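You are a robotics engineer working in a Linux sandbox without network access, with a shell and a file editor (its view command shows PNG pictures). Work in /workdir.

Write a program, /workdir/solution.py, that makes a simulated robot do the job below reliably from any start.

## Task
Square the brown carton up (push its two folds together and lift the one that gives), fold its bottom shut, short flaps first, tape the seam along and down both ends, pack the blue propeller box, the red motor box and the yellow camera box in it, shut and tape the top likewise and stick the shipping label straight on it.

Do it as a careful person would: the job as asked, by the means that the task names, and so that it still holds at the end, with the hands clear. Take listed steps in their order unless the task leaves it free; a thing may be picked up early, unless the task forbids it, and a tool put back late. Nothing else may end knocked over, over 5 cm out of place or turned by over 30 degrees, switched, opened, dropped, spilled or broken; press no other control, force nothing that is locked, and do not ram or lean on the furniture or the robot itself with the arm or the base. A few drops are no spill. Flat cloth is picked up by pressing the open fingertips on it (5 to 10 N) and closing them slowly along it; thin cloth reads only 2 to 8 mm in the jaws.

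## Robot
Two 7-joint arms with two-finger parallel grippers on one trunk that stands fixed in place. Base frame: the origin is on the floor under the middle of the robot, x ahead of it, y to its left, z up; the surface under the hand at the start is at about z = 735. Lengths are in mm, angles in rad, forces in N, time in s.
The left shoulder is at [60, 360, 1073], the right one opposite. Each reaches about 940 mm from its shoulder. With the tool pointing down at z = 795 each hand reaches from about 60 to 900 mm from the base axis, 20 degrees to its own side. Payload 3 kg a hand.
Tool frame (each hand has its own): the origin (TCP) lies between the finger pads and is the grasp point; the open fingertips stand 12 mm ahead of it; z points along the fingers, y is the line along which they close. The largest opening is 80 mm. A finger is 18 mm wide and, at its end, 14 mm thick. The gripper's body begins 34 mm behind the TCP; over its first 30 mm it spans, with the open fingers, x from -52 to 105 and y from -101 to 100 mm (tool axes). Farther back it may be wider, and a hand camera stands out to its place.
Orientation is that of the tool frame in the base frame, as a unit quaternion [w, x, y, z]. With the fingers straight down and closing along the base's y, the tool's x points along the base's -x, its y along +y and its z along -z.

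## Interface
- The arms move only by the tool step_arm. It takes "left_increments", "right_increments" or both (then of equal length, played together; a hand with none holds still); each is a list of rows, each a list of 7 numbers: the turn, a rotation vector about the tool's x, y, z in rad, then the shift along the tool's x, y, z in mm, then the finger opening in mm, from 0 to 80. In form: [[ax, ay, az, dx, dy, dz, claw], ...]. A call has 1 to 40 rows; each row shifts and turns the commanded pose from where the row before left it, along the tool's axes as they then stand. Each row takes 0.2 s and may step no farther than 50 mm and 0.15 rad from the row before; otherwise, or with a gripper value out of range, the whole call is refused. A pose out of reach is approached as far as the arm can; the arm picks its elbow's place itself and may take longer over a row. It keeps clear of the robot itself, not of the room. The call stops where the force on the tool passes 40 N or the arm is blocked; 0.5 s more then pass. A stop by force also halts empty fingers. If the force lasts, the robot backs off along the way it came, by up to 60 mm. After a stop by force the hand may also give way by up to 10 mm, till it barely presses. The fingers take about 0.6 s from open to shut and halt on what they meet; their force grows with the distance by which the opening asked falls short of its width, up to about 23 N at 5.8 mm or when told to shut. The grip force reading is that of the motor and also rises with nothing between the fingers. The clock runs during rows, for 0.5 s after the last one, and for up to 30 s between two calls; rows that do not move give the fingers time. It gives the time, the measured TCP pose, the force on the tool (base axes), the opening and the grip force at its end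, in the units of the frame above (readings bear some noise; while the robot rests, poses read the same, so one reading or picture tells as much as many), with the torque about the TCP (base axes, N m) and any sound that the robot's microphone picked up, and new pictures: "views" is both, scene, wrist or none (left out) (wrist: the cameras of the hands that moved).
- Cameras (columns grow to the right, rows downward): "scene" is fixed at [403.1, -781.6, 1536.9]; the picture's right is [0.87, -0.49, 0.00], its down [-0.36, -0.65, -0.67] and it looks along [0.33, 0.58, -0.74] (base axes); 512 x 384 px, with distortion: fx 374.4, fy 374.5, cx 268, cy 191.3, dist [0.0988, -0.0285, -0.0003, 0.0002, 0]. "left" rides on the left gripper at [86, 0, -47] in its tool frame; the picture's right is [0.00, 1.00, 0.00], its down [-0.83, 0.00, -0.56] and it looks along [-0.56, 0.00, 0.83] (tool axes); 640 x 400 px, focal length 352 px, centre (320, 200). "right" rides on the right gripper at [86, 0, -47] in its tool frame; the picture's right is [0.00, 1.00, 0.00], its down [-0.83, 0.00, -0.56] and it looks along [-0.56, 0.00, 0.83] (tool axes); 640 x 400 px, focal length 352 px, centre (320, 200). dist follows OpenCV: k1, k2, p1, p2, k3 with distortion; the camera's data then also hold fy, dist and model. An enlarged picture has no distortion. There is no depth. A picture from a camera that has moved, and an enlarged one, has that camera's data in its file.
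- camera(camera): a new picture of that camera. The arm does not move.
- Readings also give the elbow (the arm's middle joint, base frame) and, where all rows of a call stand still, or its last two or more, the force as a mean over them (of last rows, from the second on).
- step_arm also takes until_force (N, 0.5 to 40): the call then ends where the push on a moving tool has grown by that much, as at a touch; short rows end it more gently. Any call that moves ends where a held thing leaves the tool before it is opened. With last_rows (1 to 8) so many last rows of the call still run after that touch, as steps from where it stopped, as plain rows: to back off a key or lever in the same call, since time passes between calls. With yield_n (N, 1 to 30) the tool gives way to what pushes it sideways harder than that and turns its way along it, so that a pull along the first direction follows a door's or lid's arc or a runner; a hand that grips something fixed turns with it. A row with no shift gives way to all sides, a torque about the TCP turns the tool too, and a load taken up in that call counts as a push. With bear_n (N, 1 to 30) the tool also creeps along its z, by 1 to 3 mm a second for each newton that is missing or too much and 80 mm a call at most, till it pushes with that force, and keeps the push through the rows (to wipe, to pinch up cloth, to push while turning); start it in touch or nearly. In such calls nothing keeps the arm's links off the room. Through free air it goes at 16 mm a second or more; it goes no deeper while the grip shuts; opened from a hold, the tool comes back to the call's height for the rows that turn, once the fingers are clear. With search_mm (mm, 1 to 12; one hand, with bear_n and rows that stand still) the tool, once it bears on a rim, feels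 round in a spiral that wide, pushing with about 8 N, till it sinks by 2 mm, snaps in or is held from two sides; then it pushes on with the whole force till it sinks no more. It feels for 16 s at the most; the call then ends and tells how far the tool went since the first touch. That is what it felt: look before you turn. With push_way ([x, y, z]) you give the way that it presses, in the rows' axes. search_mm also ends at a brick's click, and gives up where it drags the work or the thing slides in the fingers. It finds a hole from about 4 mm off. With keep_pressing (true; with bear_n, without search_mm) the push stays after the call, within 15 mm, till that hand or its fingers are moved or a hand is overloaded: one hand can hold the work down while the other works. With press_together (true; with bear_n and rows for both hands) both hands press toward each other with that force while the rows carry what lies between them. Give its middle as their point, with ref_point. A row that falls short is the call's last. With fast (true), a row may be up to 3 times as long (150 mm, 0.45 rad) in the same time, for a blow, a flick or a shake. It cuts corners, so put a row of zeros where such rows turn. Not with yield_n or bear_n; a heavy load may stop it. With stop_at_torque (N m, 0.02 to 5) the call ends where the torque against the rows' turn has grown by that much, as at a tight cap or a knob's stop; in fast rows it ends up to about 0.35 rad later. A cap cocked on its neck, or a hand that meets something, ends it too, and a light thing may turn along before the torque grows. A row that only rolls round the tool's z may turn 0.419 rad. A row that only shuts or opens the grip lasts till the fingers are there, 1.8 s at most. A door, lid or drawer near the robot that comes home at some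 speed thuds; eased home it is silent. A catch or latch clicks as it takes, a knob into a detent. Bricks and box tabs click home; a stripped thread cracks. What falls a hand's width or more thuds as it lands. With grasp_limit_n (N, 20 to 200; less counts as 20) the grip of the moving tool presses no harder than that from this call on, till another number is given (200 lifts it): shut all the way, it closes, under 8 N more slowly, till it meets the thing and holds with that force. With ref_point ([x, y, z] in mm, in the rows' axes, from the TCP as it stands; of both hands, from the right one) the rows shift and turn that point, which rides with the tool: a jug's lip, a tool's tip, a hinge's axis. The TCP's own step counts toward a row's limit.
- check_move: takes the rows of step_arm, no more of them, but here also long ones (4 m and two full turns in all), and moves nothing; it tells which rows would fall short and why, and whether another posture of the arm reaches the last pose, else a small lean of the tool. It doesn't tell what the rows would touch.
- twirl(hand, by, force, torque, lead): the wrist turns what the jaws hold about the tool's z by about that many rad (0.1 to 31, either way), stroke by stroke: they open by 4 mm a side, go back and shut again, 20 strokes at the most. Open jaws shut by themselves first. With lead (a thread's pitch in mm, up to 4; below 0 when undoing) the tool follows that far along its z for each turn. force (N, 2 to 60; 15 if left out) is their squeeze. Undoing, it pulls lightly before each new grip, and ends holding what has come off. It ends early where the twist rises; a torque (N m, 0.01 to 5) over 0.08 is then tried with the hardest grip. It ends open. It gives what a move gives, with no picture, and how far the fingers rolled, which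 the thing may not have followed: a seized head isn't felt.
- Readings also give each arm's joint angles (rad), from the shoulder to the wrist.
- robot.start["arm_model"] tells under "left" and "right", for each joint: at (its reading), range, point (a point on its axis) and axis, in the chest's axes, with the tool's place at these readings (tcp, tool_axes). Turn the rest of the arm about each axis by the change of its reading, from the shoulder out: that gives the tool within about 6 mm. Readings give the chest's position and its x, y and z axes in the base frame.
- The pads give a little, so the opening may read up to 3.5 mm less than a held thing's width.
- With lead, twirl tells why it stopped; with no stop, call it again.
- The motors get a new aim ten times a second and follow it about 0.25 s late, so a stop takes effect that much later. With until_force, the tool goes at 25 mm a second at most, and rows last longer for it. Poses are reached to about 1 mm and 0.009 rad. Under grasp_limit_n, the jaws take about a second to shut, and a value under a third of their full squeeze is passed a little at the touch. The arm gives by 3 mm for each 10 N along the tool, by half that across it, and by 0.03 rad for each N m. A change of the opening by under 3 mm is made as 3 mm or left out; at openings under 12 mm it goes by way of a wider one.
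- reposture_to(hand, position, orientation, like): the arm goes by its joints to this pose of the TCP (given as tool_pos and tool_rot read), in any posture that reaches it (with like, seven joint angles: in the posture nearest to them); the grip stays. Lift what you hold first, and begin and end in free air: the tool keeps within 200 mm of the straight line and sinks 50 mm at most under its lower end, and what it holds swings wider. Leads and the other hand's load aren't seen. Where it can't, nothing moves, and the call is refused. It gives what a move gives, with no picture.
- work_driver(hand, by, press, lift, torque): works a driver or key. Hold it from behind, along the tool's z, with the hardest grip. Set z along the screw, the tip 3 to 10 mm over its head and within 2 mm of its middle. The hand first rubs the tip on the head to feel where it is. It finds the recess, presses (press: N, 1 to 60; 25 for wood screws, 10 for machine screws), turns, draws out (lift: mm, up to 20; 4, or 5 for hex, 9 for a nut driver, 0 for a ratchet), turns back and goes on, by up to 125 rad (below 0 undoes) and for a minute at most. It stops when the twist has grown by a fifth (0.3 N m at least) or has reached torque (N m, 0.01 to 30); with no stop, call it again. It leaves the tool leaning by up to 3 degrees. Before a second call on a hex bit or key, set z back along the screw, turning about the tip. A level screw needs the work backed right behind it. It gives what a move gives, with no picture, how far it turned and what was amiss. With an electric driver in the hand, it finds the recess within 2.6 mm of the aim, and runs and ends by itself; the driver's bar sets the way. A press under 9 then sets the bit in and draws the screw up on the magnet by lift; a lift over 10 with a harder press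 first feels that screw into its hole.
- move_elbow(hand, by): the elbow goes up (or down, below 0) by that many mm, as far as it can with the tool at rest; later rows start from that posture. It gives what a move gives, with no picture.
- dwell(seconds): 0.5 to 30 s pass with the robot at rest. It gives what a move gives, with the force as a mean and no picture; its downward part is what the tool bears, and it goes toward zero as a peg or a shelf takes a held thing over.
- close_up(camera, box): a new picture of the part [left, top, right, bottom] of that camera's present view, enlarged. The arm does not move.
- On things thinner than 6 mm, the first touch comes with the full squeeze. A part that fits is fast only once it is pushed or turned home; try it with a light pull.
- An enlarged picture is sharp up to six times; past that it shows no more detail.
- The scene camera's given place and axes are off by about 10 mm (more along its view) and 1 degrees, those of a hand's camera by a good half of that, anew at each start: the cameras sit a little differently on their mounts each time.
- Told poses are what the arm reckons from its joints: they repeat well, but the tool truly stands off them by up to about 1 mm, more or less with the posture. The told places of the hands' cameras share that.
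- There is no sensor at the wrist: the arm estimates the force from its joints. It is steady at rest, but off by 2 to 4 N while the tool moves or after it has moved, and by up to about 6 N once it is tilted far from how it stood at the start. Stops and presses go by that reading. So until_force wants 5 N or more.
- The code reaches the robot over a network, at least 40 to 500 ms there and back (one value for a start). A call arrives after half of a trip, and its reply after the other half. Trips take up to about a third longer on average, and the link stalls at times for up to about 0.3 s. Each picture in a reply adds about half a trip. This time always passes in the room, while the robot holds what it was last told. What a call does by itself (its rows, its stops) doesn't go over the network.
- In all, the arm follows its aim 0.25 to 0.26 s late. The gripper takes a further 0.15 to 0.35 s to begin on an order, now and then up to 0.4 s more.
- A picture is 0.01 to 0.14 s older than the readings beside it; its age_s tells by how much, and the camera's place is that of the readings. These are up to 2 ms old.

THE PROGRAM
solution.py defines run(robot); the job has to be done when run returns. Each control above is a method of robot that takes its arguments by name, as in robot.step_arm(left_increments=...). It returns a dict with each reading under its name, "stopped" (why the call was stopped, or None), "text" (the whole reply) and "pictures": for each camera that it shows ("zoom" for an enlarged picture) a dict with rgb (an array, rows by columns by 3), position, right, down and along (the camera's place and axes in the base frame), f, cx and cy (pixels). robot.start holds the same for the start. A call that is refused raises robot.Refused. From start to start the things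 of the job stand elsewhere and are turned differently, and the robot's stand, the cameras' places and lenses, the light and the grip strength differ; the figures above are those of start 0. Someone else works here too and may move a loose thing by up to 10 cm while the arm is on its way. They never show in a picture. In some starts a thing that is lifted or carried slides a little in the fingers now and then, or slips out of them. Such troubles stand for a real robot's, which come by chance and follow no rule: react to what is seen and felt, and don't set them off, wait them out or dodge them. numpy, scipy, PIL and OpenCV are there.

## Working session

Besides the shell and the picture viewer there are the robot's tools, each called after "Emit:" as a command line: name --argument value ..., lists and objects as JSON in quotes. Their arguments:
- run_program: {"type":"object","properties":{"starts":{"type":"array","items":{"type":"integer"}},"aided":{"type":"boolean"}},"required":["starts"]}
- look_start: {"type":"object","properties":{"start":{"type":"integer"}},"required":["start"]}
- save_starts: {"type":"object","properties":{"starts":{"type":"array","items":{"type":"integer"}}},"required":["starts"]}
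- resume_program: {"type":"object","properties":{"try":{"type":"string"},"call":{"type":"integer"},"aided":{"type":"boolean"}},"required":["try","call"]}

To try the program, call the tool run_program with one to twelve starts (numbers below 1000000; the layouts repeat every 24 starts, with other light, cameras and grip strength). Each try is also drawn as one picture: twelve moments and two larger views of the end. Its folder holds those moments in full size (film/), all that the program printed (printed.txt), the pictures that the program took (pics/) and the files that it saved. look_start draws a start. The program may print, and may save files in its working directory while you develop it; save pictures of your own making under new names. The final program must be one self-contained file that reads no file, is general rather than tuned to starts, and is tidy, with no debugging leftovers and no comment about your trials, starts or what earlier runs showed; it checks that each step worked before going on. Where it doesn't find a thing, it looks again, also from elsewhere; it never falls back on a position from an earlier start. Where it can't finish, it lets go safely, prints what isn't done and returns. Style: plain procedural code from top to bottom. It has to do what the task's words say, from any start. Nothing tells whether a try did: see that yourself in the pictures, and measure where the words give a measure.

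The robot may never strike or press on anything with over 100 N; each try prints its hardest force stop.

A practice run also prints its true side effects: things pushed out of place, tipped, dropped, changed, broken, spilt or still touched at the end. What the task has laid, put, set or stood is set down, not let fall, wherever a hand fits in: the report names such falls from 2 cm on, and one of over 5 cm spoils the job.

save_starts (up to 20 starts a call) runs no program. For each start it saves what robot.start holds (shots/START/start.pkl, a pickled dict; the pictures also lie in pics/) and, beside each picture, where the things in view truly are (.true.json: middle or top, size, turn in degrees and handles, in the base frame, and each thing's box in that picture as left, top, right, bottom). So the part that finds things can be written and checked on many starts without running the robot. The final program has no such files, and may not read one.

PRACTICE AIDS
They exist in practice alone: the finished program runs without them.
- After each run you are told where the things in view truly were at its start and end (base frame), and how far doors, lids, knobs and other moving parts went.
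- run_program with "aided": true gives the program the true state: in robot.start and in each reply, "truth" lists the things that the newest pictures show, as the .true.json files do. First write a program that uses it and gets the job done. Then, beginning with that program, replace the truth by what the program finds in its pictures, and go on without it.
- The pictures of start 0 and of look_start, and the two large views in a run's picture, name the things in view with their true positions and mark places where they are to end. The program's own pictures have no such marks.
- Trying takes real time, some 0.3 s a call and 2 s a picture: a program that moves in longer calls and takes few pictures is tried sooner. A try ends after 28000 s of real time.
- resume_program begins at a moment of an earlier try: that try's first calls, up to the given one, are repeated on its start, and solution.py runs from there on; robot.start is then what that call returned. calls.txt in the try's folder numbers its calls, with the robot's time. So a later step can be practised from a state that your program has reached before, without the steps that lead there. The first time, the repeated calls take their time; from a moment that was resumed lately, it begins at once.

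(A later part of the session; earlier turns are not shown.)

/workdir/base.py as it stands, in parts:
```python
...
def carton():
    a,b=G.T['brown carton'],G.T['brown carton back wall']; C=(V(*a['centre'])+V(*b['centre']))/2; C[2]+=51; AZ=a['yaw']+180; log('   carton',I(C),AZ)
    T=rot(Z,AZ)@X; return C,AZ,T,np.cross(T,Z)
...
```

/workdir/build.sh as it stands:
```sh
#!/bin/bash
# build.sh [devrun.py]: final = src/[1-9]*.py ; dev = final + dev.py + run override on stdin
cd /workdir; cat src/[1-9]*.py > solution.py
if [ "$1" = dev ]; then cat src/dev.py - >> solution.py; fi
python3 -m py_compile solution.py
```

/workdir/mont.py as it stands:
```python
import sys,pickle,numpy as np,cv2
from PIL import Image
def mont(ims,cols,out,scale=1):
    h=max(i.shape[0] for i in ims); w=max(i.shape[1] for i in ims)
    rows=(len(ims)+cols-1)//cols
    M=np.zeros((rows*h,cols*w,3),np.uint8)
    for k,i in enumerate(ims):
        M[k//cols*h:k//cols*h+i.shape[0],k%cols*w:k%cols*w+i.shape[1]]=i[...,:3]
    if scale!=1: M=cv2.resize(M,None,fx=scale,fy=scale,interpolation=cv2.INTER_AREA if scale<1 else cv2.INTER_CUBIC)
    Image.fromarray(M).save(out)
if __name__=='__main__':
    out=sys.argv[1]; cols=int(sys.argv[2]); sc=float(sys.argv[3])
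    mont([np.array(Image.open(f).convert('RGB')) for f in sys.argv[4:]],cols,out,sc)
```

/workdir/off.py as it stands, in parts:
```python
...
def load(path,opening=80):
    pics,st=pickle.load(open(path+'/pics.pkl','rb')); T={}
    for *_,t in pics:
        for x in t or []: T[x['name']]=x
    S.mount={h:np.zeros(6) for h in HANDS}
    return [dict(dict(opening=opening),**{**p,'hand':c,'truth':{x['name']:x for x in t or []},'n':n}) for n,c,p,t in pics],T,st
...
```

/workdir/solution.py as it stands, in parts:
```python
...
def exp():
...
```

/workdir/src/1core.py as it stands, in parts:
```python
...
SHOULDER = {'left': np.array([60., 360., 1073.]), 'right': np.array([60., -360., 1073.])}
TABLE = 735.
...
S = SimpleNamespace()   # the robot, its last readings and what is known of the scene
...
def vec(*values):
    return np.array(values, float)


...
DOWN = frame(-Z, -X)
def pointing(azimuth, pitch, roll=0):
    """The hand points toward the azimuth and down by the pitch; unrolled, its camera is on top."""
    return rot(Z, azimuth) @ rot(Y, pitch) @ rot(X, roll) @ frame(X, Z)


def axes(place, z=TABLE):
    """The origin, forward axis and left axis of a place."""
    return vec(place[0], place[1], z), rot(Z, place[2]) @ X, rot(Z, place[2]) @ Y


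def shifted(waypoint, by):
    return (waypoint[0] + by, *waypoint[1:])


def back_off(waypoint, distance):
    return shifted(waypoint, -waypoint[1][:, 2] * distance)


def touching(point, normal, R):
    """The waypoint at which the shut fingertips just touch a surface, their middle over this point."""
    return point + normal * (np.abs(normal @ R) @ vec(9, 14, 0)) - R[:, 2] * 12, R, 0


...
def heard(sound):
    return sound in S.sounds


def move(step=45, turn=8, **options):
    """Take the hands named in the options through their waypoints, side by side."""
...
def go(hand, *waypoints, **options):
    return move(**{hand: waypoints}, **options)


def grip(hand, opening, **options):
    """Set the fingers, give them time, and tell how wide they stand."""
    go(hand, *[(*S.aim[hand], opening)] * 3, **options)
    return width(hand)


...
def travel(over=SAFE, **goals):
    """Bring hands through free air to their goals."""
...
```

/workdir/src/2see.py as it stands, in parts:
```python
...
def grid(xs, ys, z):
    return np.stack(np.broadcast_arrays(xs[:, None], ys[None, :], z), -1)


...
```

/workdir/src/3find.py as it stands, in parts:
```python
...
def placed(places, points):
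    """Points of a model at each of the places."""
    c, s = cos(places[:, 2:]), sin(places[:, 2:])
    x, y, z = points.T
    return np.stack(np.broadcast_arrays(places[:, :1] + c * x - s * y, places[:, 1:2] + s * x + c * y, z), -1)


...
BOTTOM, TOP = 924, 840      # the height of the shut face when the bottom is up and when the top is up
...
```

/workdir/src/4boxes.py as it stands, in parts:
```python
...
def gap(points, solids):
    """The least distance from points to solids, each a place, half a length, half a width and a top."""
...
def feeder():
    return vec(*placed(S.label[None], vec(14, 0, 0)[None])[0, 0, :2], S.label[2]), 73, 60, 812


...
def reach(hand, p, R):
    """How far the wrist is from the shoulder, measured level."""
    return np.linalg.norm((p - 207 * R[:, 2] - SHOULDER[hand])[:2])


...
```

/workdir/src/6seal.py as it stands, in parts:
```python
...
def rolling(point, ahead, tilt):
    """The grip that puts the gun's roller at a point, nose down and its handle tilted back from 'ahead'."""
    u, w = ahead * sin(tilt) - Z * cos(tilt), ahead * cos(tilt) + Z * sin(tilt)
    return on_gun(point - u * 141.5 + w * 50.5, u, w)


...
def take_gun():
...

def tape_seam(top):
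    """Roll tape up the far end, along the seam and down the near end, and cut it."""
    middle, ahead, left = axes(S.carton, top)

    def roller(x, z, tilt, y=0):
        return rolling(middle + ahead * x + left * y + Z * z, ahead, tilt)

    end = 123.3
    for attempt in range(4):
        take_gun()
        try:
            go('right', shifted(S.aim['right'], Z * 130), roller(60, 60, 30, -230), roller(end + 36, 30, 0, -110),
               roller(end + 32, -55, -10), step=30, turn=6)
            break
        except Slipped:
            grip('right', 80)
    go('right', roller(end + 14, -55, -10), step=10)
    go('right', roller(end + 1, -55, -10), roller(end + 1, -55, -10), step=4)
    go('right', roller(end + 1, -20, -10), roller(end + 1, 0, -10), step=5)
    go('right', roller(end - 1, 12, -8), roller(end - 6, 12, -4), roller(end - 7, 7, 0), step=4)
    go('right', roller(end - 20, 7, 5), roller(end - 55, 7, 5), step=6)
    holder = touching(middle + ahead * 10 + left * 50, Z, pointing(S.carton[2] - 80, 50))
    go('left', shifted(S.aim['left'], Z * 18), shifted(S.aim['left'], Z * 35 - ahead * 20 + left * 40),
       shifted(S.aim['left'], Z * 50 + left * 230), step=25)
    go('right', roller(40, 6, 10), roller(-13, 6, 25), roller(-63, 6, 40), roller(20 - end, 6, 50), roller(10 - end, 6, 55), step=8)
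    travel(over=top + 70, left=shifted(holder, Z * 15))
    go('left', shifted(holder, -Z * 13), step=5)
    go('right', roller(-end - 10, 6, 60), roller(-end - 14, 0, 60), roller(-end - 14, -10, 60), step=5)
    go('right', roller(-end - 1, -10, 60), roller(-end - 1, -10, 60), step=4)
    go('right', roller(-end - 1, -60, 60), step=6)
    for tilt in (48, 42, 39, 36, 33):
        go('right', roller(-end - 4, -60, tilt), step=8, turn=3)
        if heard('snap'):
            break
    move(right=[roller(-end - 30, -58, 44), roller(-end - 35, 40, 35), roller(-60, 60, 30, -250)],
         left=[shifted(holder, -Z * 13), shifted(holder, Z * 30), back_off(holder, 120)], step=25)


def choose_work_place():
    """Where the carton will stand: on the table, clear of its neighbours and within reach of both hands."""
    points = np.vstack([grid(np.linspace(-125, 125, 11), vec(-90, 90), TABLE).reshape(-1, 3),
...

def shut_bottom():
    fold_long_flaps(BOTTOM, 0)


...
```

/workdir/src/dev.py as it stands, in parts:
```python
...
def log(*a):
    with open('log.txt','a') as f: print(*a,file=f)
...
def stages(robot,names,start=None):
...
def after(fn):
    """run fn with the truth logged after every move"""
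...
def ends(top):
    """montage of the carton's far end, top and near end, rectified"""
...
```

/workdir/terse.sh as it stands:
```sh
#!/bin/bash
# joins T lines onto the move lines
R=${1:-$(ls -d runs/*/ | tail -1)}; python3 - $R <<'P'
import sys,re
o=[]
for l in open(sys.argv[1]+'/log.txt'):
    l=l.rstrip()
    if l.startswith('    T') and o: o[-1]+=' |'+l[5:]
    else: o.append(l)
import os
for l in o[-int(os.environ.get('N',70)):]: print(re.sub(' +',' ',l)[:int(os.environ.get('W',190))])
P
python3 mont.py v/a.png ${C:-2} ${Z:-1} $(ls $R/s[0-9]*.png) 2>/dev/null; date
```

```bash
cd /workdir && cat runs/060_start19/log.txt | cut -c1-150 | tail -42; cat kin.py | head -50; cat shots/19/pics/000_scene.true.json | head -c 1500
```

```text
#107 r(504,-484,1001) e(-1,0,2) F(1,-2,1) g80  
#108 r(504,-484,999) e(0,0,0) F(0,-2,1) g80  
#110 r(632,-507,914) e(1,0,0) F(1,-2,2) g60  
#112 r(505,-485,1000) e(0,0,0) F(1,-1,2) g80  
#114 r(632,-507,809) e(1,0,0) F(2,-1,2) g60  
#115 r(632,-506,764) e(1,0,0) F(1,-1,2) g60  
#116 r(632,-506,765) e(1,0,1) F(0,-1,2) g22 M-0.25 gf20  
#117 r(632,-507,804) e(2,0,0) F(1,-2,-2) g22 M0.04 gf20  
tq [0.16, 0.46, 0.03]
#118 r(789,-146,1060) e(1,-2,1) F(0,-2,-5) g22 M0.03 gf20  
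#119 r(862,-152,1048) e(1,-1,2) F(2,-3,-5) g22 M0.14 gf20  
#120 r(800,-146,1059) e(1,0,0) F(-1,-3,-4) g22 M0.27 gf20  
#121 r(736,-140,1048) e(1,0,0) F(1,-1,-6) g22 M0.23 gf20  
tau 10
#122 r(779,-144,1060) e(1,0,1) F(0,-2,-4) g22 M0.13 gf20  
#123 r(756,-141,1060) e(1,1,1) F(2,-2,-4) g22 M0.21 gf20  
#124 r(749,-141,1060) e(3,0,2) F(4,-2,-5) g22 M-0.12 gf20  
#125 r(742,-141,1060) e(3,-1,2) F(5,-2,-6) g23 M-0.40 gf20  heard: rip
#126 r(734,-141,1060) e(4,-1,2) F(8,-2,-4) g23 M-0.51 gf20  
    T (606,-215,871,-4,90) bbF=90 fbF=90 lbF=92 lW=88 rbF=90 gun(-38,20,14) t18
tau 20
#128 r(748,-141,1057) e(2,0,1) F(-1,-2,-6) g22 M0.27 gf20  heard: snap
#129 r(724,-139,1057) e(2,1,1) F(3,-3,-5) g22 M0.25 gf20  
#130 r(718,-138,1057) e(3,0,1) F(8,-2,-5) g22 M-0.45 gf20  
#131 r(709,-138,1058) e(3,0,2) F(7,-2,-5) g23 M-0.37 gf20  
#132 r(702,-137,1058) e(4,1,2) F(8,-2,-5) g24 M-0.37 gf20  
    T (606,-216,872,-4,90) gun(-39,22,14) t16
tau 30
#134 r(717,-138,1048) e(1,0,1) F(-1,-1,-5) g22 M0.41 gf20  
#135 r(694,-136,1050) e(3,0,2) F(8,-3,-4) g22 M-0.25 gf20  
#136 r(686,-135,1050) e(3,1,2) F(6,-3,-2) g23 M-0.37 gf21  
#137 r(679,-135,1051) e(3,1,3) F(7,-2,-3) g24 M-0.49 gf20  
#138 r(671,-133,1051) e(3,1,3) F(7,-2,-2) g25 M-0.58 gf20  
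    T (606,-216,871,-4,90) gun(-41,24,14) t13
#140 r(747,-140,1057) e(1,1,1) F(-2,-3,-4) g22 M0.25 gf20  
#141 r(707,-136,1058) e(3,1,2) F(7,0,-4) g24 M-0.33 gf20  
#142 r(704,-137,1072) e(2,1,1) F(4,-3,-6) g24 M-0.19 gf20  
#143 r(700,-136,1087) e(2,1,1) F(4,-2,-7) g24 M-0.16 gf20  
#144 r(698,-136,1103) e(3,1,2) F(5,-1,-7) g24 M-0.33 gf20  heard: rip
    T gun(-45,21,16) t15
   snap s01
    T
import pickle,numpy as np
from scipy.spatial.transform import Rotation as Rot
M=pickle.load(open('/workdir/shots/0/start.pkl','rb'))['arm_model']; CH=np.array([0,0,1073.])
def rodr(a,t):
    K=np.array([[0,-a[2],a[1]],[a[2],0,-a[0]],[-a[1],a[0],0]]); return np.eye(3)+np.sin(t)*K+(1-np.cos(t))*K@K
A={h:{k:np.array(v,float) for k,v in m.items()} for h,m in M.items()}
def fk(h,q):
    m=A[h]; R=np.eye(3); t=CH.copy(); P=[];AX=[]
    for i in range(7):
        a=m['axis'][i]/np.linalg.norm(m['axis'][i]); p=m['point'][i]; P.append(R@p+t); AX.append(R@a)
        Q=rodr(a,q[i]-m['at'][i]); t=t+R@(p-Q@p); R=R@Q
    return R@m['tcp']+t,R@m['tool_axes'].T,np.array(P),np.array(AX)
def ik(h,p,R,q0,it=80,ref=None,marg=0.05):
    q=np.array(q0,float); lo,hi=A[h]['range'].T; lo=lo+marg; hi=hi-marg
    for k in range(it):
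        t,Rr,P,AX=fk(h,q); e=np.r_[(p-t)/300,Rot.from_matrix(R@Rr.T).as_rotvec()]
        J=np.vstack([np.cross(AX,t-P).T/300,AX.T]); Ji=J.T@np.linalg.inv(J@J.T+2e-3*np.eye(6))
        d=Ji@e
        if ref is not None and k<it-15: d+=(np.eye(7)-Ji@J)@(ref-q)*.2
        elif np.linalg.norm(e)<1e-3: break
        d*=min(1,.4/np.abs(d).max()); q=np.clip(q+d,lo,hi)
    return q,np.linalg.norm(e)
def margin(h,q):
    lo,hi=A[h]['range'].T; return np.minimum(q-lo,hi-q).min()
def sols(h,p,R,n=30,seed=0):
    r=np.random.default_rng(seed); lo,hi=A[h]['range'].T; out=[]; ref=np.array([0,0,0,1.9,0,1.2,-.7])
    for i in range(n):
        q,e=ik(h,np.array(p,float),R,r.uniform(lo,hi)*[.5,.5,.5,1,1,1,1],ref=ref)
        if e<3e-3 and all(np.abs(q-o).max()>.4 for o in out): out.append(q)
    return out
{"time_s": 0.0, "things": [{"name": "brown carton", "centre": [684.0, -137.0, 737.0], "size": [240.0, 101.0, 4.0], "yaw": -121.0, "tilt": 0, "foot_top_z": [735.0, 738.0]}, {"name": "blue propeller box", "centre": [490.0, 69.0, 750.0], "size": [140.0, 40.0, 30.0], "yaw": 89.0, "tilt": 0, "foot_top_z": [735.0, 765.0], "box": [205, 161, 232, 202]}, {"name": "brown carton inside", "top": [646.0, -114.0, 823.0], "size": [228.0, 158.0], "yaw": -121.0}, {"name": "red motor box", "centre": [598.0, 295.0, 752.0], "size": [85.0, 45.0, 35.0], "yaw": -165.0, "tilt": 0, "foot_top_z": [735.0, 770.0], "box": [220, 123, 250, 146]}, {"name": "yellow camera box", "centre": [572.0, 103.0, 752.0], "size": [60.0, 45.0, 35.0], "yaw": -160.0, "tilt": 0, "foot_top_z": [735.0, 770.0], "box": [231, 156, 258, 181]}, {"name": "shipping label", "centre": [752.0, 120.0, 810.0], "size": [76.0, 114.0, 0.0], "yaw": -97.0, "tilt": 0, "foot_top_z": [809.0, 811.0], "box": [281, 128, 326, 146]}, {"name": "brown carton back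 bottom flap", "centre": [515.0, -233.0, 747.0], "handles": [[465.0, -248.0, 747.0]], "moves": "turns", "axis": [-0.52, -0.85, 0.0], "pivot": [552.0, -256.0, 747.0], "now": 0.0, "shut_open": [90.0, 0.0], "box": [227, 220, 293, 311]}, {"name": "brown carton right bottom flap", "centre": [500.0, -265.0, 740.0], "handles": [[485.0, -224.0, 739.0]], "moves": "turns", "axis": [0.52, 0.85, -0.03], "pivot": [537.0, -288.0, 740.0], "now": -0.0, "shut_open": [90.0, 0.0], "box": [230, 303, 271, 312]}, {"
```

```bash
cd /workdir && python3 - <<'E'
s=open('src/6seal.py').read()
a=s.index('def tape_seam(top):'); b=s.index('def shut_bottom():')
s=s[:a]+'''def tape_seam(top):
    """Roll tape up the far end, along the seam and down the near end, and cut it."""
    middle, ahead, left = axes(S.carton, top)

    def roller(x, z, tilt, y=0):
        return rolling(middle + ahead * x + left * y + Z * z, ahead, tilt)

    end = 123.3
    for attempt in range(4):
        take_gun()
        try:
            go('right', shifted(S.aim['right'], Z * 130), roller(60, 60, 30, -230), roller(end + 40, 30, 8, -110),
               roller(end + 32, -53, 8), step=30, turn=6)
            break
        except Slipped:
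            grip('right', 80)
    go('right', roller(end + 14, -53, 8), step=10)
    go('right', roller(end - 5, -53, 8), roller(end - 5, -53, 8), step=4)
    go('right', roller(end - 9, -25, 8), roller(end - 10, -5, 8), step=4)
    go('right', roller(end - 8, 11, 8), roller(end - 10, 12, 8), roller(end - 11, 7, 8), step=4)
    go('right', roller(end - 20, 7, 8), roller(end - 55, 7, 8), step=6)
    holder = touching(middle + ahead * 10 + left * 50, Z, pointing(S.carton[2] - 80, 50))
    go('left', shifted(S.aim['left'], Z * 18), shifted(S.aim['left'], Z * 35 - ahead * 20 + left * 40),
       shifted(S.aim['left'], Z * 50 + left * 230), step=25)
    go('right', roller(40, 6, 12), roller(-13, 6, 25), roller(-63, 6, 40), roller(20 - end, 5, 50), roller(10 - end, 5, 55), step=8)
    travel(over=top + 70, left=shifted(holder, Z * 15))
    go('left', shifted(holder, -Z * 13), step=5)
    go('right', roller(-end - 10, 5, 60), roller(-end - 14, 0, 70), roller(-end - 14, -8, 85), step=5, turn=4)
    go('right', roller(-end + 1, -8, 85), roller(-end + 1, -8, 85), step=4)
    go('right', roller(-end + 1, -60, 85), step=5)
    for tilt in (48, 42, 39, 36, 33):
        go('right', roller(-end - 4, -60, tilt), step=8, turn=3)
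        if heard('snap'):
            break
    move(right=[roller(-end - 30, -58, 44), roller(-end - 35, 40, 35), roller(-60, 60, 30, -250)],
         left=[shifted(holder, -Z * 13), shifted(holder, Z * 30), back_off(holder, 120)], step=25)


def choose_work_place():
    """Where the carton will stand: on the table, clear of its neighbours and within reach of both hands."""
    points = np.vstack([grid(np.linspace(-125, 125, 11), vec(-90, 90), TABLE).reshape(-1, 3),
                        grid(vec(125, 160), np.linspace(-35, 35, 3), TABLE).reshape(-1, 3)])

    def margins(place):
        middle, ahead, left = axes(place, BOTTOM)
        p, R, _ = rolling(middle - ahead * 137, ahead, 85)
        return vec(place[0] - S.edge - 105, S.edge + 185 - place[0], place[1] - S.gun[1] - 315,
                   gap(placed(place[None], points)[0], [feeder()]) - 12,
                   np.linalg.norm(p - 207 * R[:, 2] - SHOULDER['right']) - 232,
                   800 - reach('right', *rolling(middle + ahead * 160, ahead, 8)[:2]),
                   775 - reach('left', middle + left * 50, DOWN))

    places = np.stack(np.meshgrid(np.arange(580, 700, 6.), np.arange(-190, -80, 10.), np.arange(-12, 17, 4.)), -1)
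    S.standing = min(places.reshape(-1, 3),
                     key=lambda place: np.exp(-margins(place) / 8).sum() + abs(place[2]) / 100 + abs(place[1] + 130) / 300)
    S.margins = margins(S.standing)


'''+s[b:]
open('src/6seal.py','w').write(s)
E
./build.sh && cat > t_place.py <<'E'
import json,numpy as np,solution as s
np.set_printoptions(suppress=True,precision=0,linewidth=200)
for k in range(24):
    T={}
    for c in('scene','left','right'):
        for t in json.load(open(f'shots/{k}/pics/000_{c}.true.json'))['things']: T[t['name']]=t
    g=T['red tape gun']; l=T['shipping label']
    s.S.gun=s.vec(*g['centre'][:2],g['yaw']); s.S.label=s.vec(*l['centre'][:2],l['yaw']+90)
    b=[t for n,t in T.items() if 'board' in n or 'sheet' in n]
    import pickle,os
    E=json.load(open('edges.json'))[str(k)] if os.path.exists('edges.json') else None
    print(k,E,s.S.gun,s.S.label,[ (t['name'],t['centre']) for t in b][:1])
E
python3 t_place.py; ls
```

```text
__pycache__
base.py
build.sh
data
kin.py
last.sh
lay.py
mont.py
off.py
pics
rect.py
runs
shots
solution.py
src
start0
t.py
t_place.py
terse.sh
vTraceback (most recent call last):
  File "/workdir/t_place.py", line 7, in <module>
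    g=T['red tape gun']; l=T['shipping label']
      ~^^^^^^^^^^^^^^^^
KeyError: 'red tape gun'
```

```bash
cd /workdir && ls data | head -40; cat off.py | head -40; cat lay.py | head -30; ls runs/0[34]*/pics.pkl | head -60 | tr '\n' ' '
```

```text
import glob,pickle,time,sys
for f in sorted(glob.glob('/workdir/src/[1-9]*.py')): exec(open(f).read())
np.set_printoptions(suppress=True,precision=2,linewidth=200)
def load(path,opening=80):
    pics,st=pickle.load(open(path+'/pics.pkl','rb')); T={}
    for *_,t in pics:
        for x in t or []: T[x['name']]=x
    S.mount={h:np.zeros(6) for h in HANDS}
    return [dict(dict(opening=opening),**{**p,'hand':c,'truth':{x['name']:x for x in t or []},'n':n}) for n,c,p,t in pics],T,st
def show(ims,cols=3,sc=1,out='v/a.png'):
    ims=list(ims)+[0*ims[0]]*(-len(ims)%cols)
    cv2.imwrite(out,cv2.resize(np.vstack([np.hstack(ims[i:i+cols]) for i in range(0,len(ims),cols)]),None,fx=sc,fy=sc,interpolation=cv2.INTER_AREA)[...,::-1])
def draw(p,edges,place,im=None,col=(0,255,0)):
    im=p['rgb'].copy() if im is None else im
    for e in edges:
        a,b=project(p,placed(vec(*place)[None],np.array(e[:2]))[0]); cv2.line(im,tuple((a*16).astype(int)),tuple((b*16).astype(int)),col,1,cv2.LINE_AA,4)
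    return im
def err(p,t,dy=0,per=360): return None if p is None else (p-vec(*t['centre'][:2],0)+Z*(wrap(p[2]-t['yaw']-dy,per)-p[2])).round(1)
def ortho(p,place,z,xr,yr,res=.4,st=20):
    xs,ys=np.arange(*xr,res),np.arange(yr[1],yr[0],-res); G=grid(xs,ys,z).swapaxes(0,1); W=placed(vec(*place)[None],G.reshape(-1,3))[0].reshape(G.shape)
    o=sample(p['rgb'],project(p,W)).copy(); g=o.copy()
    if st:
        for v in range(-600,600,st): cv2.line(g,(int((v-xs[0])/res),0),(int((v-xs[0])/res),3000),(0,255,0) if v else (0,0,255)); cv2.line(g,(0,int((ys[0]-v)/res)),(3000,int((ys[0]-v)/res)),(0,255,0) if v else (0,0,255))
    return cv2.addWeighted(o,.7,g,.3,0)
import json,glob,pickle
for s in range(24):
    T={}
    for f in glob.glob(f'shots/{s}/pics/*.true.json'):
        d=json.load(open(f))
        for t in (d if isinstance(d,list) else d.get('things',d)): T[t['name']]=t
    def q(n):
        t=T.get(n); return '%4d %4d %4d|'%(t['centre'][0],t['centre'][1],t['yaw']) if t else '      -       |'
    sc=pickle.load(open(f'shots/{s}/start.pkl','rb'))['pictures']['scene']['position']
    print('%2d'%s,*[q(n) for n in('brown carton','red tape gun','shipping label','blue propeller box','red motor box','yellow camera box')],[int(v) for v in sc])
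runs/036_start12/pics.pkl runs/036_start19/pics.pkl runs/036_start20/pics.pkl runs/036_start5/pics.pkl runs/037_start19/pics.pkl runs/038_start19/pics.pkl runs/039_start19/pics.pkl runs/040_start19/pics.pkl runs/041_start19/pics.pkl runs/042_start19/pics.pkl runs/043_start19/pics.pkl runs/044_start19/pics.pkl runs/045_start19/pics.pkl runs/046_start19/pics.pkl runs/047_start19/pics.pkl runs/048_start19/pics.pkl runs/049_start19/pics.pkl 
```

```bash
cd /workdir && python3 lay.py; ./build.sh dev <<'E'
def redo(): choose_work_place(); log(S.standing,S.margins)
def taping(): after(lambda: tape_seam(BOTTOM))
def see(): ends(BOTTOM)
def run(robot): stages(robot,[redo,'crease_bottom_short_flaps','stand_bottom_up','shut_bottom','taping','put_gun_back',see],'/workdir/runs/049_start19/mark_true_up.pkl')
E
```

```text
 0  684 -241  -96|       -       |  878    0 -126|  612  -20 -173|  739  -19 -115|  750  112 -165| [403, -781, 1536]
 1  757 -221  -87|       -       |  793  194 -119|  660  210  -57|  752   32  -54|  621   -5  -22| [355, -838, 1898]
 2  644  -67 -102|       -       |  827  158  -86|  605  216 -162|  745  240   98|  720  127 -100| [215, -747, 1843]
 3  714 -214  -76|       -       |  905   75  -80|  715  295  -14|  731   94  -92|  832  205  123| [-183, -1063, 1963]
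 4  668  -87  -97|       -       |  889  118  -64|  633  307   -3|  739  189   23|  583  119   40| [527, 591, 1567]
 5  770 -228  -95|       -       |  846   39 -103|  734    2  -73|  630  151 -101|  588   17   58| [503, -774, 1529]
 6  662 -179  -77|  703 -563    7|  797   54  -66|  734  244   18|  624  128   19|  570   34   71| [318, -1049, 1628]
 7  761 -243  -94|       -       |  820   94  -98|  628   91   17|  591  -53  -67|  647  246  -56| [106, -685, 1928]
 8  705  -70  -90|  719 -488    5|  805  185  -90|  747  333   92|  651  280 -178|  554  326  -17| [428, 784, 1394]
 9  673 -100  -67|       -       |  831   68 -101|  635  159 -178|  725   86 -168|  760  256 -148| [184, 449, 1909]
10  644 -124  -97|  738 -514    6|  790   82  -96|  600  280  -41|  602   73  123|  514   61 -106| [103, 897, 1503]
11  768 -254 -116|       -       |  875  -15 -113|  788  166  133|  738  -37   -7|  629  122   58| [466, -649, 1624]
12       -       |  659 -662   -2|  809  -38  -74|  628  103   33|  564    0    4|  672  -52 -147| [-17, -647, 1494]
13  655 -108  -82|       -       |  839  268 -115|  729  350   99|  688  127 -167|  629  311  160| [486, 757, 1906]
14  670 -109  -82|  816 -506    9|  869  242  -99|  717  350  -14|  773  227 -104|  685   93   79| [448, 856, 1673]
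15  755 -220  -90|       -       |  855   35  -90|  728  207   57|  734  -30   20|  643  -22 -180| [537, 402, 1654]
16  706 -152  -94|       -       |  834  176  -93|  648  326  -60|  661  101  -20|  586   23  173| [242, -667, 1405]
17  748 -165  -95|       -       |  857   89  -90|  729  311  167|  659  141  101|  725   28   15| [382, -1179, 2078]
18  624 -235  -91|       -       |  836   65  -76|  755  -64    5|  724  120   85|  632   44   -6| [-82, -863, 1565]
19  684 -137 -121|       -       |  752  120  -97|  490   69   89|  598  295 -165|  572  103 -160| [339, -770, 1362]
20  589 -142  -81|       -       |  814   70 -107|  582  205  156|  574   67   17|  587  319   66| [338, -625, 1592]
21  655 -220  -90|       -       |  755   35  -90|  566  212 -164|  514   53  -21|  568  -56  165| [214, -693, 1531]
22  705 -220  -90|       -       |  805   35  -90|  623  155  154|  572  -21   67|  694  -42  152| [489, -652, 1650]
23  618 -203  -72|       -       |  824   45  -87|  586  126 -121|  646  248 -165|  632  -15 -123| [550, -737, 1584]
```

Emit:
resume_program --try "049_start19" --call 66 --aided true

```text
start 19: the program ran to its end; ended at 369 s after 74 calls; force stops 0; side effects: order carton back bottom is still touched; order gun is still touched; picture: runs/061_start19/film.png
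truly, at the start (base frame, mm): brown carton middle [684.0, -137.0, 737.0], turned -121.0 degrees; blue propeller box middle [490.0, 69.0, 750.0], turned 89.0 degrees; brown carton inside top [646.0, -114.0, 823.0], turned -121.0 degrees; red motor box middle [598.0, 295.0, 752.0], turned -165.0 degrees; yellow camera box middle [572.0, 103.0, 752.0], turned -160.0 degrees; shipping label middle [752.0, 120.0, 810.0], turned -97.0 degrees; brown carton back bottom flap middle [515.0, -233.0, 747.0], turned to 0.0 degrees (shut 90.0, open 0.0); brown carton right bottom flap middle [500.0, -265.0, 740.0], turned to -0.0 degrees (shut 90.0, open 0.0); brown carton back wall middle [596.0, -282.0, 747.0], turned to 178.0 degrees (shut 90.0, open 0.0); label feeder middle [778.0, 117.0, 772.0], turned -97.0 degrees; brown carton right wall middle [577.0, -312.0, 740.0], turned to 2.0 degrees (shut 90.0, open 0.0); brown carton front bottom flap middle [604.0, -88.0, 737.0], turned to 0.0 degrees (shut 90.0, open 0.0); brown carton left bottom flap middle [625.0, -60.0, 744.0], turned to 0.0 degrees (shut 90.0, open 0.0); brown carton left wall middle [702.0, -107.0, 744.0], turned to 2.0 degrees (shut 90.0, open 0.0); brown carton back top flap middle [676.0, -331.0, 747.0], turned to 0.0 degrees (shut 90.0, open 0.0); brown carton right top flap middle [654.0, -359.0, 740.0], turned to -0.0 degrees (shut 90.0, open 0.0)
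truly, at the end (base frame, mm): brown carton middle [624.0, -216.0, 871.0], turned 16.0 degrees; blue propeller box middle [564.0, 403.0, 750.0], turned 180.0 degrees; brown carton inside top [601.0, -132.0, 916.0], turned 16.0 degrees; red motor box middle [598.0, 295.0, 752.0], turned -165.0 degrees; yellow camera box middle [729.0, 266.0, 752.0], turned -180.0 degrees; shipping label middle [752.0, 120.0, 810.0], turned -97.0 degrees; brown carton back bottom flap middle [596.0, -89.0, 922.0], turned to 90.3 degrees (shut 90.0, open 0.0); red tape gun middle [366.0, -191.0, 1025.0], turned 14.0 degrees; brown carton back wall middle [584.0, -47.0, 871.0], turned to 92.3 degrees (shut 90.0, open 0.0); brown carton right bottom flap middle [679.0, -109.0, 918.0], turned to 90.0 degrees (shut 90.0, open 0.0); brown carton front bottom flap middle [613.0, -174.0, 922.0], turned to 90.2 degrees (shut 90.0, open 0.0); brown carton left bottom flap middle [529.0, -154.0, 918.0], turned to 90.0 degrees (shut 90.0, open 0.0); brown carton right wall middle [721.0, -99.0, 871.0], turned to 87.7 degrees (shut 90.0, open 0.0); brown carton left wall middle [487.0, -164.0, 871.0], turned to 87.7 degrees (shut 90.0, open 0.0); brown carton back top flap middle [584.0, -47.0, 778.0], turned to -0.1 degrees (shut 90.0, open 0.0); brown carton left top flap middle [487.0, -164.0, 781.0], turned to 0.0 degrees (shut 90.0, open 0.0)
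truly, parts that move: brown carton back bottom flap turns from 90 (shut) to 0 (open) degrees: 0 at the start, -2.7 to 90.3 on the way, 90.3 at the end; brown carton right bottom flap turns from 90 (shut) to 0 (open) degrees: -0 at the start, -0 to 169 on the way, 90 at the end; brown carton back wall turns from 90 (shut) to 0 (open) degrees: 178 at the start, 89.4 to 178 on the way, 92.3 at the end; brown carton right wall turns from 90 (shut) to 0 (open) degrees: 2 at the start, 2 to 90.6 on the way, 87.7 at the end; brown carton front bottom flap turns from 90 (shut) to 0 (open) degrees: 0 at the start, 0 to 90.3 on the way, 90.2 at the end; brown carton left bottom flap turns from 90 (shut) to 0 (open) degrees: 0 at the start, 0 to 172 on the way, 90 at the end; brown carton left wall turns from 90 (shut) to 0 (open) degrees: 2 at the start, 2 to 90.6 on the way, 87.7 at the end; brown carton back top flap turns from 90 (shut) to 0 (open) degrees: 0 at the start, -0.2 to 1.9 on the way, -0.1 at the end
```

```bash
cd /workdir && N=75 ./terse.sh
```

```text
[ 610. -130. 16.] [42.2 37.8 39.34 60.97 32.16 38.5 80.13]
#67 l(390,158,942) e(0,0,2) F(0,0,1) g0
#68 l(390,158,940) e(0,0,0) F(0,0,1) g0
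#69 l(389,157,940) e(-1,-1,0) F(-2,-2,-1) g0 j4!0.05
#70 l(389,80,795) e(0,0,0) F(-2,-1,-1) g0
#71 l(428,62,795) e(0,0,0) F(-2,-2,-2) g0
#72 l(531,5,796) e(-1,-3,0) F(-4,-7,-2) g0
#73 l(388,-30,795) e(0,1,0) F(-1,-1,-2) g0
#74 r(548,-108,924) e(3,1,12) F(2,-3,21) g80
#75 l(424,-239,795) e(0,0,0) F(-2,-1,0) g0
#76 l(531,-189,794) e(1,3,-1) F(-2,4,0) g0
#77 l(387,-149,795) e(0,1,0) F(0,-2,-2) g0
#78 r(546,-120,954) e(1,0,2) F(2,0,-1) g80 | (548,-93,737,-91,0) lbF=90 lW=88 rbF=88
 carton est [547.2 -92.3 -0.6] q0.51 true front ([548.0, -93.0, 737.0], -91.0) back [548.0, -99.0, 910.0]
== crease_bottom_short_flaps call 79 t=221
#80 r(548,-168,1152) e(0,0,2) F(1,1,0) g80
#81 r(547,-168,1150) e(0,0,0) F(0,0,1) g80
#83 r(420,-480,1090) e(0,0,0) F(1,-2,2) g80
#84 l(362,-97,909) e(0,1,0) F(-2,-1,-2) g50
#85 l(438,-98,909) e(0,1,0) F(-1,-1,-1) g50
#86 l(438,-98,910) e(1,1,2) F(-2,-1,2) g3
#87 l(586,-46,1001) e(0,1,0) F(1,1,-1) g3
#88 l(587,-46,983) e(1,0,2) F(-1,-1,5) g3
#89 l(586,-46,983) e(0,0,2) F(1,0,0) g30
#90 l(587,-46,1041) e(1,1,0) F(2,0,0) g30 | (625,-216,871,16,90) lbF=89
 carton est [ 610. -130. 16.] q0.62 true front ([625.0, -216.0, 871.0], 16.0) back [584.0, -47.0, 871.0]
== stand_bottom_up call 91 t=253
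#92 l(568,18,1005) e(1,-1,0) F(1,1,1) g0 r(653,-279,1005) e(0,0,1) F(2,-1,0) g0
#93 l(579,-17,980) e(1,1,0) F(1,2,1) g0 r(642,-242,981) e(0,0,1) F(-1,-2,-1) g0
#94 l(598,-89,945) e(0,0,3) F(1,2,7) g0 r(622,-172,945) e(1,-1,3) F(1,-3,6) g0
#95 l(576,-10,1009) e(0,1,0) F(1,0,0) g0 r(645,-249,1010) e(1,0,1) F(-1,0,-1) g0
#96 l(528,-153,1020) e(-1,0,1) F(1,0,1) g70 r(660,-306,1167) e(0,1,0) F(-1,-1,0) g80
#97 l(529,-154,936) e(0,0,9) F(2,0,18) g28 | (624,-215,871,16,90) bbF=90 fbF=90 lbF=90 rbF=90
 carton est [ 602.8 -132.2 14.1] q0.66 true front ([624.0, -215.0, 871.0], 16.0) back [584.0, -46.0, 871.0]
== shut_bottom call 99 t=279
#100 r(503,-484,1000) e(-1,0,1) F(1,-1,2) g80 |
#103 r(631,-506,914) e(0,0,0) F(1,-1,2) g60 |
#106 r(504,-484,999) e(0,0,0) F(1,0,2) g80 |
#109 r(631,-506,810) e(1,1,1) F(2,-1,3) g60 |
#111 r(631,-507,764) e(0,0,0) F(0,-1,3) g60 |
#113 r(630,-507,765) e(0,0,1) F(1,-2,5) g22 M-0.12 gf20 |
#115 r(632,-506,805) e(1,0,1) F(2,-1,-4) g22 M0.08 gf20 | gun(-39,17,14) t-19
#117 r(762,-93,1055) e(1,0,-1) F(0,-2,-5) g22 M0.02 gf20 | gun(-38,17,15) t18
#119 r(745,-97,1055) e(1,0,0) F(0,-2,-4) g22 M0.25 gf20 | gun(-38,18,15) t19
#121 r(727,-101,1056) e(2,1,1) F(5,1,-4) g23 M-0.31 gf20 | gun(-37,20,14) t18
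#123 r(722,-101,1104) e(2,1,1) F(5,-1,-8) g24 M-0.28 gf20 heard: rip, rip | gun(-38,21,15) t17
#125 r(720,-102,1122) e(0,1,7) F(1,-2,6) g22 M0.27 gf20 heard: rip | gun(-40,17,15) t18
#127 r(677,-113,1122) e(0,0,7) F(2,-1,6) g22 M0.16 gf20 heard: rip | gun(-40,18,15)
#129 l(473,71,977) e(1,1,0) F(1,-1,1) g30 |
#131 r(389,-186,1073) e(22,6,12) F(0,-1,-1) g23 M0.00 gf20 heard: rip, rip, rip, rip, rip
#132 r(367,-191,1062) e(0,0,1) F(1,-2,1) g23 M-0.24 gf20 j4!0.14 heard: rip | gun(-39,19,14) t10
#134 l(583,-57,994) e(-14,17,40) F(1,0,2) g0
#135 l(597,-74,953) e(0,1,-1) F(2,1,1) g0 |
#137 l(597,-74,938) e(0,0,12) F(2,1,25) g0 | (624,-216,871,16,90)
#139 r(322,-204,1027) e(25,5,62) F(0,-2,-3) g22 M0.47 gf19 j4!0.01
FAIL Trouble('a move ended early: out of reach') [('taping', 1146), ('after', 1131), ('<lambda>', 1146), ('tape_seam', 987), ('go', 146), ('g', 1129), ('move', 141)]
 q [-0.29 0.78 0.92 2. -0.88 0.11 -3.15] [-0.96 -0.71 0.78 3.03 1.57 2. -0.61]
 snap s01 | gun(-40,16,15) t7
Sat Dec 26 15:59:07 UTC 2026
```

```bash
cd /workdir && cat > t.py <<'E'
exec(open('off.py').read()); import kin
q0=np.array([-0.96,-0.71,0.78,2.9,1.57,2.0,-0.61])
def best(p,R):
    out=[]
    for q3 in (-.6,0,.4,.8,1.3):
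        ref=q0.copy(); ref[2]=q3
        q,e=kin.ik('right',p,R,ref,it=60,marg=-.15); 
        if e<3e-3: out.append(q)
    return out
for place in [(603,-131,15),(603,-131,0),(640,-130,0),(640,-130,10),(640,-100,-10),(660,-130,5)]:
    m,a,l=axes(vec(*place),BOTTOM)
    o=[]
    for x,z,t in((-113,5,55),(-137,0,60),(-137,0,75),(-137,-8,85),(-137,-60,85),(-137,-8,95)):
        p,R,_=rolling(m+a*x+Z*z,a,t); b=best(p,R)
        o.append('%.0f:'%np.linalg.norm(p-207*R[:,2]-SHOULDER['right'])+'/'.join('%.2f'%v for v in (min(q[3] for q in b),max(q[3] for q in b))) if b else '-')
    print(place,o)
print(kin.A['right']['point'],kin.A['right']['tcp'],kin.A['right']['at'])
E
python3 t.py
```

```text
(603, -131, 15) ['311:2.86/2.87', '275:2.97/2.98', '251:3.05/3.06', '255:3.03/3.05', '280:2.96/2.98', '271:2.98/3.00']
(603, -131, 0) ['250:3.07/3.11', '-', '-', '-', '226:3.14/3.19', '-']
(640, -130, 0) ['287:2.95/2.96', '248:3.07/3.12', '222:3.17/3.18', '227:3.15/3.18', '254:3.04/3.09', '245:3.08/3.12']
(640, -130, 10) ['324:2.83/2.84', '286:2.95/2.96', '259:3.03/3.05', '262:3.02/3.04', '286:2.95/2.96', '277:2.98/2.98']
(640, -100, -10) ['281:2.90/2.96', '250:2.99/3.03', '232:3.04/3.05', '240:3.05/3.06', '266:2.97/3.01', '258:3.03/3.04']
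(660, -130, 5) ['323:2.83/2.85', '284:2.96/2.98', '257:3.04/3.07', '259:3.03/3.06', '284:2.94/2.98', '274:2.98/3.01']
[[  60.  -360.     0. ]
 [  60.  -360.     0. ]
 [  32.  -362.7  314.7]
 [ 113.2 -350.6  322.1]
 [ 476.3 -297.3  182. ]
 [ 476.3 -297.3  182. ]
 [ 563.4 -284.6   75. ]] [ 563.4 -284.6  -25. ] [ 0.1  -0.09  0.05  2.24  0.01  0.99  0.14]
```

```bash
cd /workdir && python3 - <<'E'
s=open('src/6seal.py').read()
s=s.replace("rolling(middle - ahead * 137, ahead, 85)","rolling(middle - ahead * 137, ahead, 80)")
s=s.replace("place[0] - S.edge - 105, S.edge + 185 - place[0], place[1] - S.gun[1] - 315","place[0] - S.edge - 100, S.edge + 200 - place[0], place[1] - S.gun[1] - 290")
s=s.replace("SHOULDER['right']) - 232","SHOULDER['right']) - 265")
s=s.replace("np.arange(-190, -80, 10.), np.arange(-12, 17, 4.)","np.arange(-210, -80, 10.), np.arange(-12, 29, 4.)")
open('src/6seal.py','w').write(s)
E
./build.sh; cat > t.py <<'E'
exec(open('off.py').read())
for E,lab,gy in[(463,(752,120,-7),-520),(460,(755,35,0),-490),(460,(755,35,0),-600),(510,(805,35,0),-490),(510,(809,-38,16),-662),(560,(855,35,0),-490),(560,(875,-15,-23),-560),(560,(878,0,-36),-600)]:
    S.edge=E;S.label=vec(*lab);S.gun=vec(700,gy,0); choose_work_place(); print(E,lab,gy,S.standing,S.margins.round())
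E
python3 t.py
```

```text
463 (752, 120, -7) -520 [ 598. -130.   24.] [ 35.  65. 100.  53.  38.  28.  93.]
460 (755, 35, 0) -490 [ 586. -160.   24.] [26. 74. 40. 20. 39. 44. 82.]
460 (755, 35, 0) -600 [ 622. -190.   16.] [ 62.  38. 120.  32.  28.  31.  32.]
510 (805, 35, 0) -490 [ 628. -170.   16.] [18. 82. 30. 21. 25. 24. 41.]
510 (809, -38, 16) -662 [ 628. -210.   12.] [ 18.  82. 162.  19.  15.  36.  12.]
560 (855, 35, 0) -490 [ 670. -160.    8.] [10. 90. 40. 20. 15.  5. 10.]
560 (875, -15, -23) -560 [ 670. -140.    8.] [ 10.  90. 130.   8.  12.   4.  22.]
560 (878, 0, -36) -600 [ 670. -150.    8.] [ 10.  90. 160.  20.  14.   5.  16.]
```

```bash
cd /workdir && ./build.sh dev <<'E'
def redo(): choose_work_place(); log(S.standing,S.margins)
def taping(): after(lambda: tape_seam(BOTTOM))
def see(): ends(BOTTOM)
def run(robot): stages(robot,[redo,'crease_bottom_short_flaps','stand_bottom_up','shut_bottom','taping','put_gun_back',see],'/workdir/runs/049_start19/mark_true_up.pkl')
E
```

```text
(no output)
```

Emit:
resume_program --try "049_start19" --call 66 --aided true

```text
start 19: the program ran to its end; ended at 326 s after 55 calls; force stops 0; side effects: order carton back bottom is still touched; order carton front bottom is still touched; order gun is still touched; picture: runs/062_start19/film.png
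truly, at the start (base frame, mm): brown carton middle [684.0, -137.0, 737.0], turned -121.0 degrees; blue propeller box middle [490.0, 69.0, 750.0], turned 89.0 degrees; brown carton inside top [646.0, -114.0, 823.0], turned -121.0 degrees; red motor box middle [598.0, 295.0, 752.0], turned -165.0 degrees; yellow camera box middle [572.0, 103.0, 752.0], turned -160.0 degrees; shipping label middle [752.0, 120.0, 810.0], turned -97.0 degrees; brown carton back bottom flap middle [515.0, -233.0, 747.0], turned to 0.0 degrees (shut 90.0, open 0.0); brown carton right bottom flap middle [500.0, -265.0, 740.0], turned to -0.0 degrees (shut 90.0, open 0.0); brown carton back wall middle [596.0, -282.0, 747.0], turned to 178.0 degrees (shut 90.0, open 0.0); label feeder middle [778.0, 117.0, 772.0], turned -97.0 degrees; brown carton right wall middle [577.0, -312.0, 740.0], turned to 2.0 degrees (shut 90.0, open 0.0); brown carton front bottom flap middle [604.0, -88.0, 737.0], turned to 0.0 degrees (shut 90.0, open 0.0); brown carton left bottom flap middle [625.0, -60.0, 744.0], turned to 0.0 degrees (shut 90.0, open 0.0); brown carton left wall middle [702.0, -107.0, 744.0], turned to 2.0 degrees (shut 90.0, open 0.0); brown carton back top flap middle [676.0, -331.0, 747.0], turned to 0.0 degrees (shut 90.0, open 0.0); brown carton right top flap middle [654.0, -359.0, 740.0], turned to -0.0 degrees (shut 90.0, open 0.0)
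truly, at the end (base frame, mm): brown carton middle [624.0, -214.0, 871.0], turned 24.0 degrees; brown carton inside top [589.0, -134.0, 916.0], turned 24.0 degrees; yellow camera box middle [729.0, 266.0, 752.0], turned -180.0 degrees; shipping label middle [752.0, 120.0, 810.0], turned -97.0 degrees; brown carton left bottom flap middle [521.0, -166.0, 918.0], turned to 90.0 degrees (shut 90.0, open 0.0); red tape gun middle [804.0, -173.0, 1103.0], turned 22.0 degrees; brown carton left wall middle [480.0, -181.0, 871.0], turned to 87.7 degrees (shut 90.0, open 0.0); brown carton front bottom flap middle [607.0, -174.0, 922.0], turned to 90.3 degrees (shut 90.0, open 0.0); brown carton back bottom flap middle [578.0, -91.0, 922.0], turned to 90.3 degrees (shut 90.0, open 0.0); brown carton back wall middle [560.0, -52.0, 871.0], turned to 92.3 degrees (shut 90.0, open 0.0); brown carton right bottom flap middle [664.0, -100.0, 918.0], turned to 90.0 degrees (shut 90.0, open 0.0); brown carton left top flap middle [480.0, -181.0, 781.0], turned to 0.0 degrees (shut 90.0, open 0.0); brown carton front top flap middle [624.0, -213.0, 778.0], turned to 0.6 degrees (shut 90.0, open 0.0); brown carton back top flap middle [560.0, -52.0, 778.0], turned to 0.3 degrees (shut 90.0, open 0.0); brown carton right wall middle [704.0, -84.0, 871.0], turned to 87.7 degrees (shut 90.0, open 0.0); leaflet middle [967.0, -162.0, 868.0], turned -91.0 degrees
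truly, parts that move: brown carton back bottom flap turns from 90 (shut) to 0 (open) degrees: 0 at the start, -2.7 to 90.3 on the way, 90.3 at the end; brown carton right bottom flap turns from 90 (shut) to 0 (open) degrees: -0 at the start, -0 to 169.4 on the way, 90 at the end; brown carton back wall turns from 90 (shut) to 0 (open) degrees: 178 at the start, 89.2 to 178 on the way, 92.3 at the end; brown carton right wall turns from 90 (shut) to 0 (open) degrees: 2 at the start, 2 to 90.8 on the way, 87.7 at the end; brown carton front bottom flap turns from 90 (shut) to 0 (open) degrees: 0 at the start, 0 to 90.3 on the way, 90.3 at the end; brown carton left bottom flap turns from 90 (shut) to 0 (open) degrees: 0 at the start, 0 to 170.8 on the way, 90 at the end; brown carton left wall turns from 90 (shut) to 0 (open) degrees: 2 at the start, 2 to 90.8 on the way, 87.7 at the end; brown carton back top flap turns from 90 (shut) to 0 (open) degrees: 0 at the start, -0.3 to 1 on the way, 0.3 at the end
```

```bash
cd /workdir && N=42 C=1 Z=1.5 ./terse.sh
```

```text
#72 l(532,4,795) e(-1,-3,0) F(-3,-7,-1) g0
#73 l(388,-31,795) e(0,0,0) F(-2,-1,-2) g0
#74 r(548,-108,924) e(3,2,12) F(0,-3,20) g80
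#75 l(423,-239,794) e(-1,0,-1) F(-1,-1,0) g0
#76 l(531,-190,794) e(0,3,-1) F(0,4,-1) g0
#77 l(387,-150,795) e(0,1,0) F(0,-2,-2) g0
#78 r(547,-120,954) e(2,0,2) F(1,-1,0) g80 | (548,-93,737,-91,0) lbF=89 lW=88 rbF=88
 carton est [547.2 -92.3 -0.6] q0.51 true front ([548.0, -93.0, 737.0], -91.0) back [548.0, -99.0, 910.0]
== crease_bottom_short_flaps call 79 t=221
#80 r(547,-168,1152) e(0,0,2) F(0,0,-1) g80
#81 r(547,-168,1150) e(0,0,0) F(0,0,2) g80
#83 r(421,-481,1091) e(1,-1,1) F(1,-2,0) g80
#84 l(364,-98,909) e(1,0,0) F(-1,-2,-1) g50
#85 l(438,-99,908) e(1,1,0) F(-2,-2,-1) g50
#86 l(438,-99,910) e(0,0,2) F(-2,-1,2) g3
#87 l(563,-51,1001) e(1,-1,0) F(1,1,0) g3
#88 l(563,-52,983) e(0,-1,2) F(-1,-1,5) g3
#89 l(563,-52,983) e(0,-1,2) F(0,0,1) g30
#90 l(563,-50,1040) e(0,0,-1) F(2,0,0) g30 | (624,-214,871,24,90)
 carton est [ 598. -130. 24.] q0.61 true front ([624.0, -214.0, 871.0], 24.0) back [561.0, -53.0, 871.0]
== stand_bottom_up call 91 t=253
#92 l(536,11,1054) e(0,0,50) F(1,1,1) g0 r(661,-271,1054) e(1,0,50) F(-1,-1,-1) g0
#93 l(536,10,1004) e(1,-1,0) F(1,1,2) g0 r(662,-271,1005) e(1,0,1) F(-1,0,0) g0
#94 l(551,-24,980) e(1,0,0) F(2,2,2) g0 r(646,-236,981) e(1,0,0) F(0,0,0) g0
#95 l(580,-91,945) e(0,0,2) F(0,1,8) g0 r(617,-169,945) e(1,0,3) F(0,-3,6) g0
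#96 l(548,-18,1009) e(0,0,0) F(1,1,2) g0 r(649,-243,1010) e(1,0,1) F(0,1,0) g0
#97 l(520,-165,1018) e(-1,0,-1) F(1,-1,1) g70 r(674,-298,1167) e(1,1,1) F(1,0,0) g80
#98 l(521,-166,936) e(0,-1,9) F(2,0,19) g29 | bbF=90 fbF=90 lbF=90 rbF=90
 carton est [ 588.4 -134.3 22.8] q0.66 true front ([624.0, -214.0, 871.0], 24.0) back [560.0, -52.0, 871.0]
== shut_bottom call 100 t=286
#101 r(506,-485,1001) e(1,-1,2) F(2,-1,2) g80 |
#103 r(504,-484,998) e(0,1,-1) F(2,-2,1) g80 |
#106 r(631,-506,914) e(0,0,0) F(0,-1,1) g60 | (624,-213,871,24,90)
#109 r(505,-484,999) e(0,1,0) F(0,-2,2) g80 |
#112 r(631,-506,809) e(1,1,0) F(1,-1,2) g60 | (624,-214,871,24,90)
#114 r(631,-506,764) e(1,1,0) F(2,-1,5) g60 |
#116 r(632,-506,764) e(1,1,0) F(1,-1,3) g22 M0.05 gf20 |
#118 r(632,-506,804) e(1,0,0) F(1,-2,-4) g22 M0.12 gf20 | gun(-40,17,13) t-18
#120 r(782,-183,1140) e(43,-112,85) F(0,-1,-4) g22 M0.09 gf20
FAIL Trouble('a move ended early: out of reach') [('taping', 1146), ('after', 1131), ('<lambda>', 1146), ('tape_seam', 971), ('go', 146), ('g', 1129), ('move', 141)]
 q [ 0.26 0.76 0.77 1.54 -0.58 1.08 1.58] [-0.02 1.16 -0.13 0.39 1.36 1.97 1.28]
 snap s01 | gun(-39,18,13) t18
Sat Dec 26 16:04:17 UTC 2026
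```

```bash
cd /workdir && python3 - <<'E'
s=open('src/6seal.py').read()
s=s.replace("""roller(end + 40, 30, 8, -110),
               roller(end + 32, -53, 8), step""","""roller(end - 30, 40, 8, -60),
               roller(end + 30, 22, 8), roller(end + 30, -53, 8), step""")
open('src/6seal.py','w').write(s)
E
./build.sh dev <<'E'
def taping(): after(lambda: tape_seam(BOTTOM))
def see(): ends(BOTTOM)
def run(robot): stages(robot,['taping','put_gun_back',see],'/workdir/runs/062_start19/mark_shut_bottom.pkl')
E
```

```text
(no output)
```

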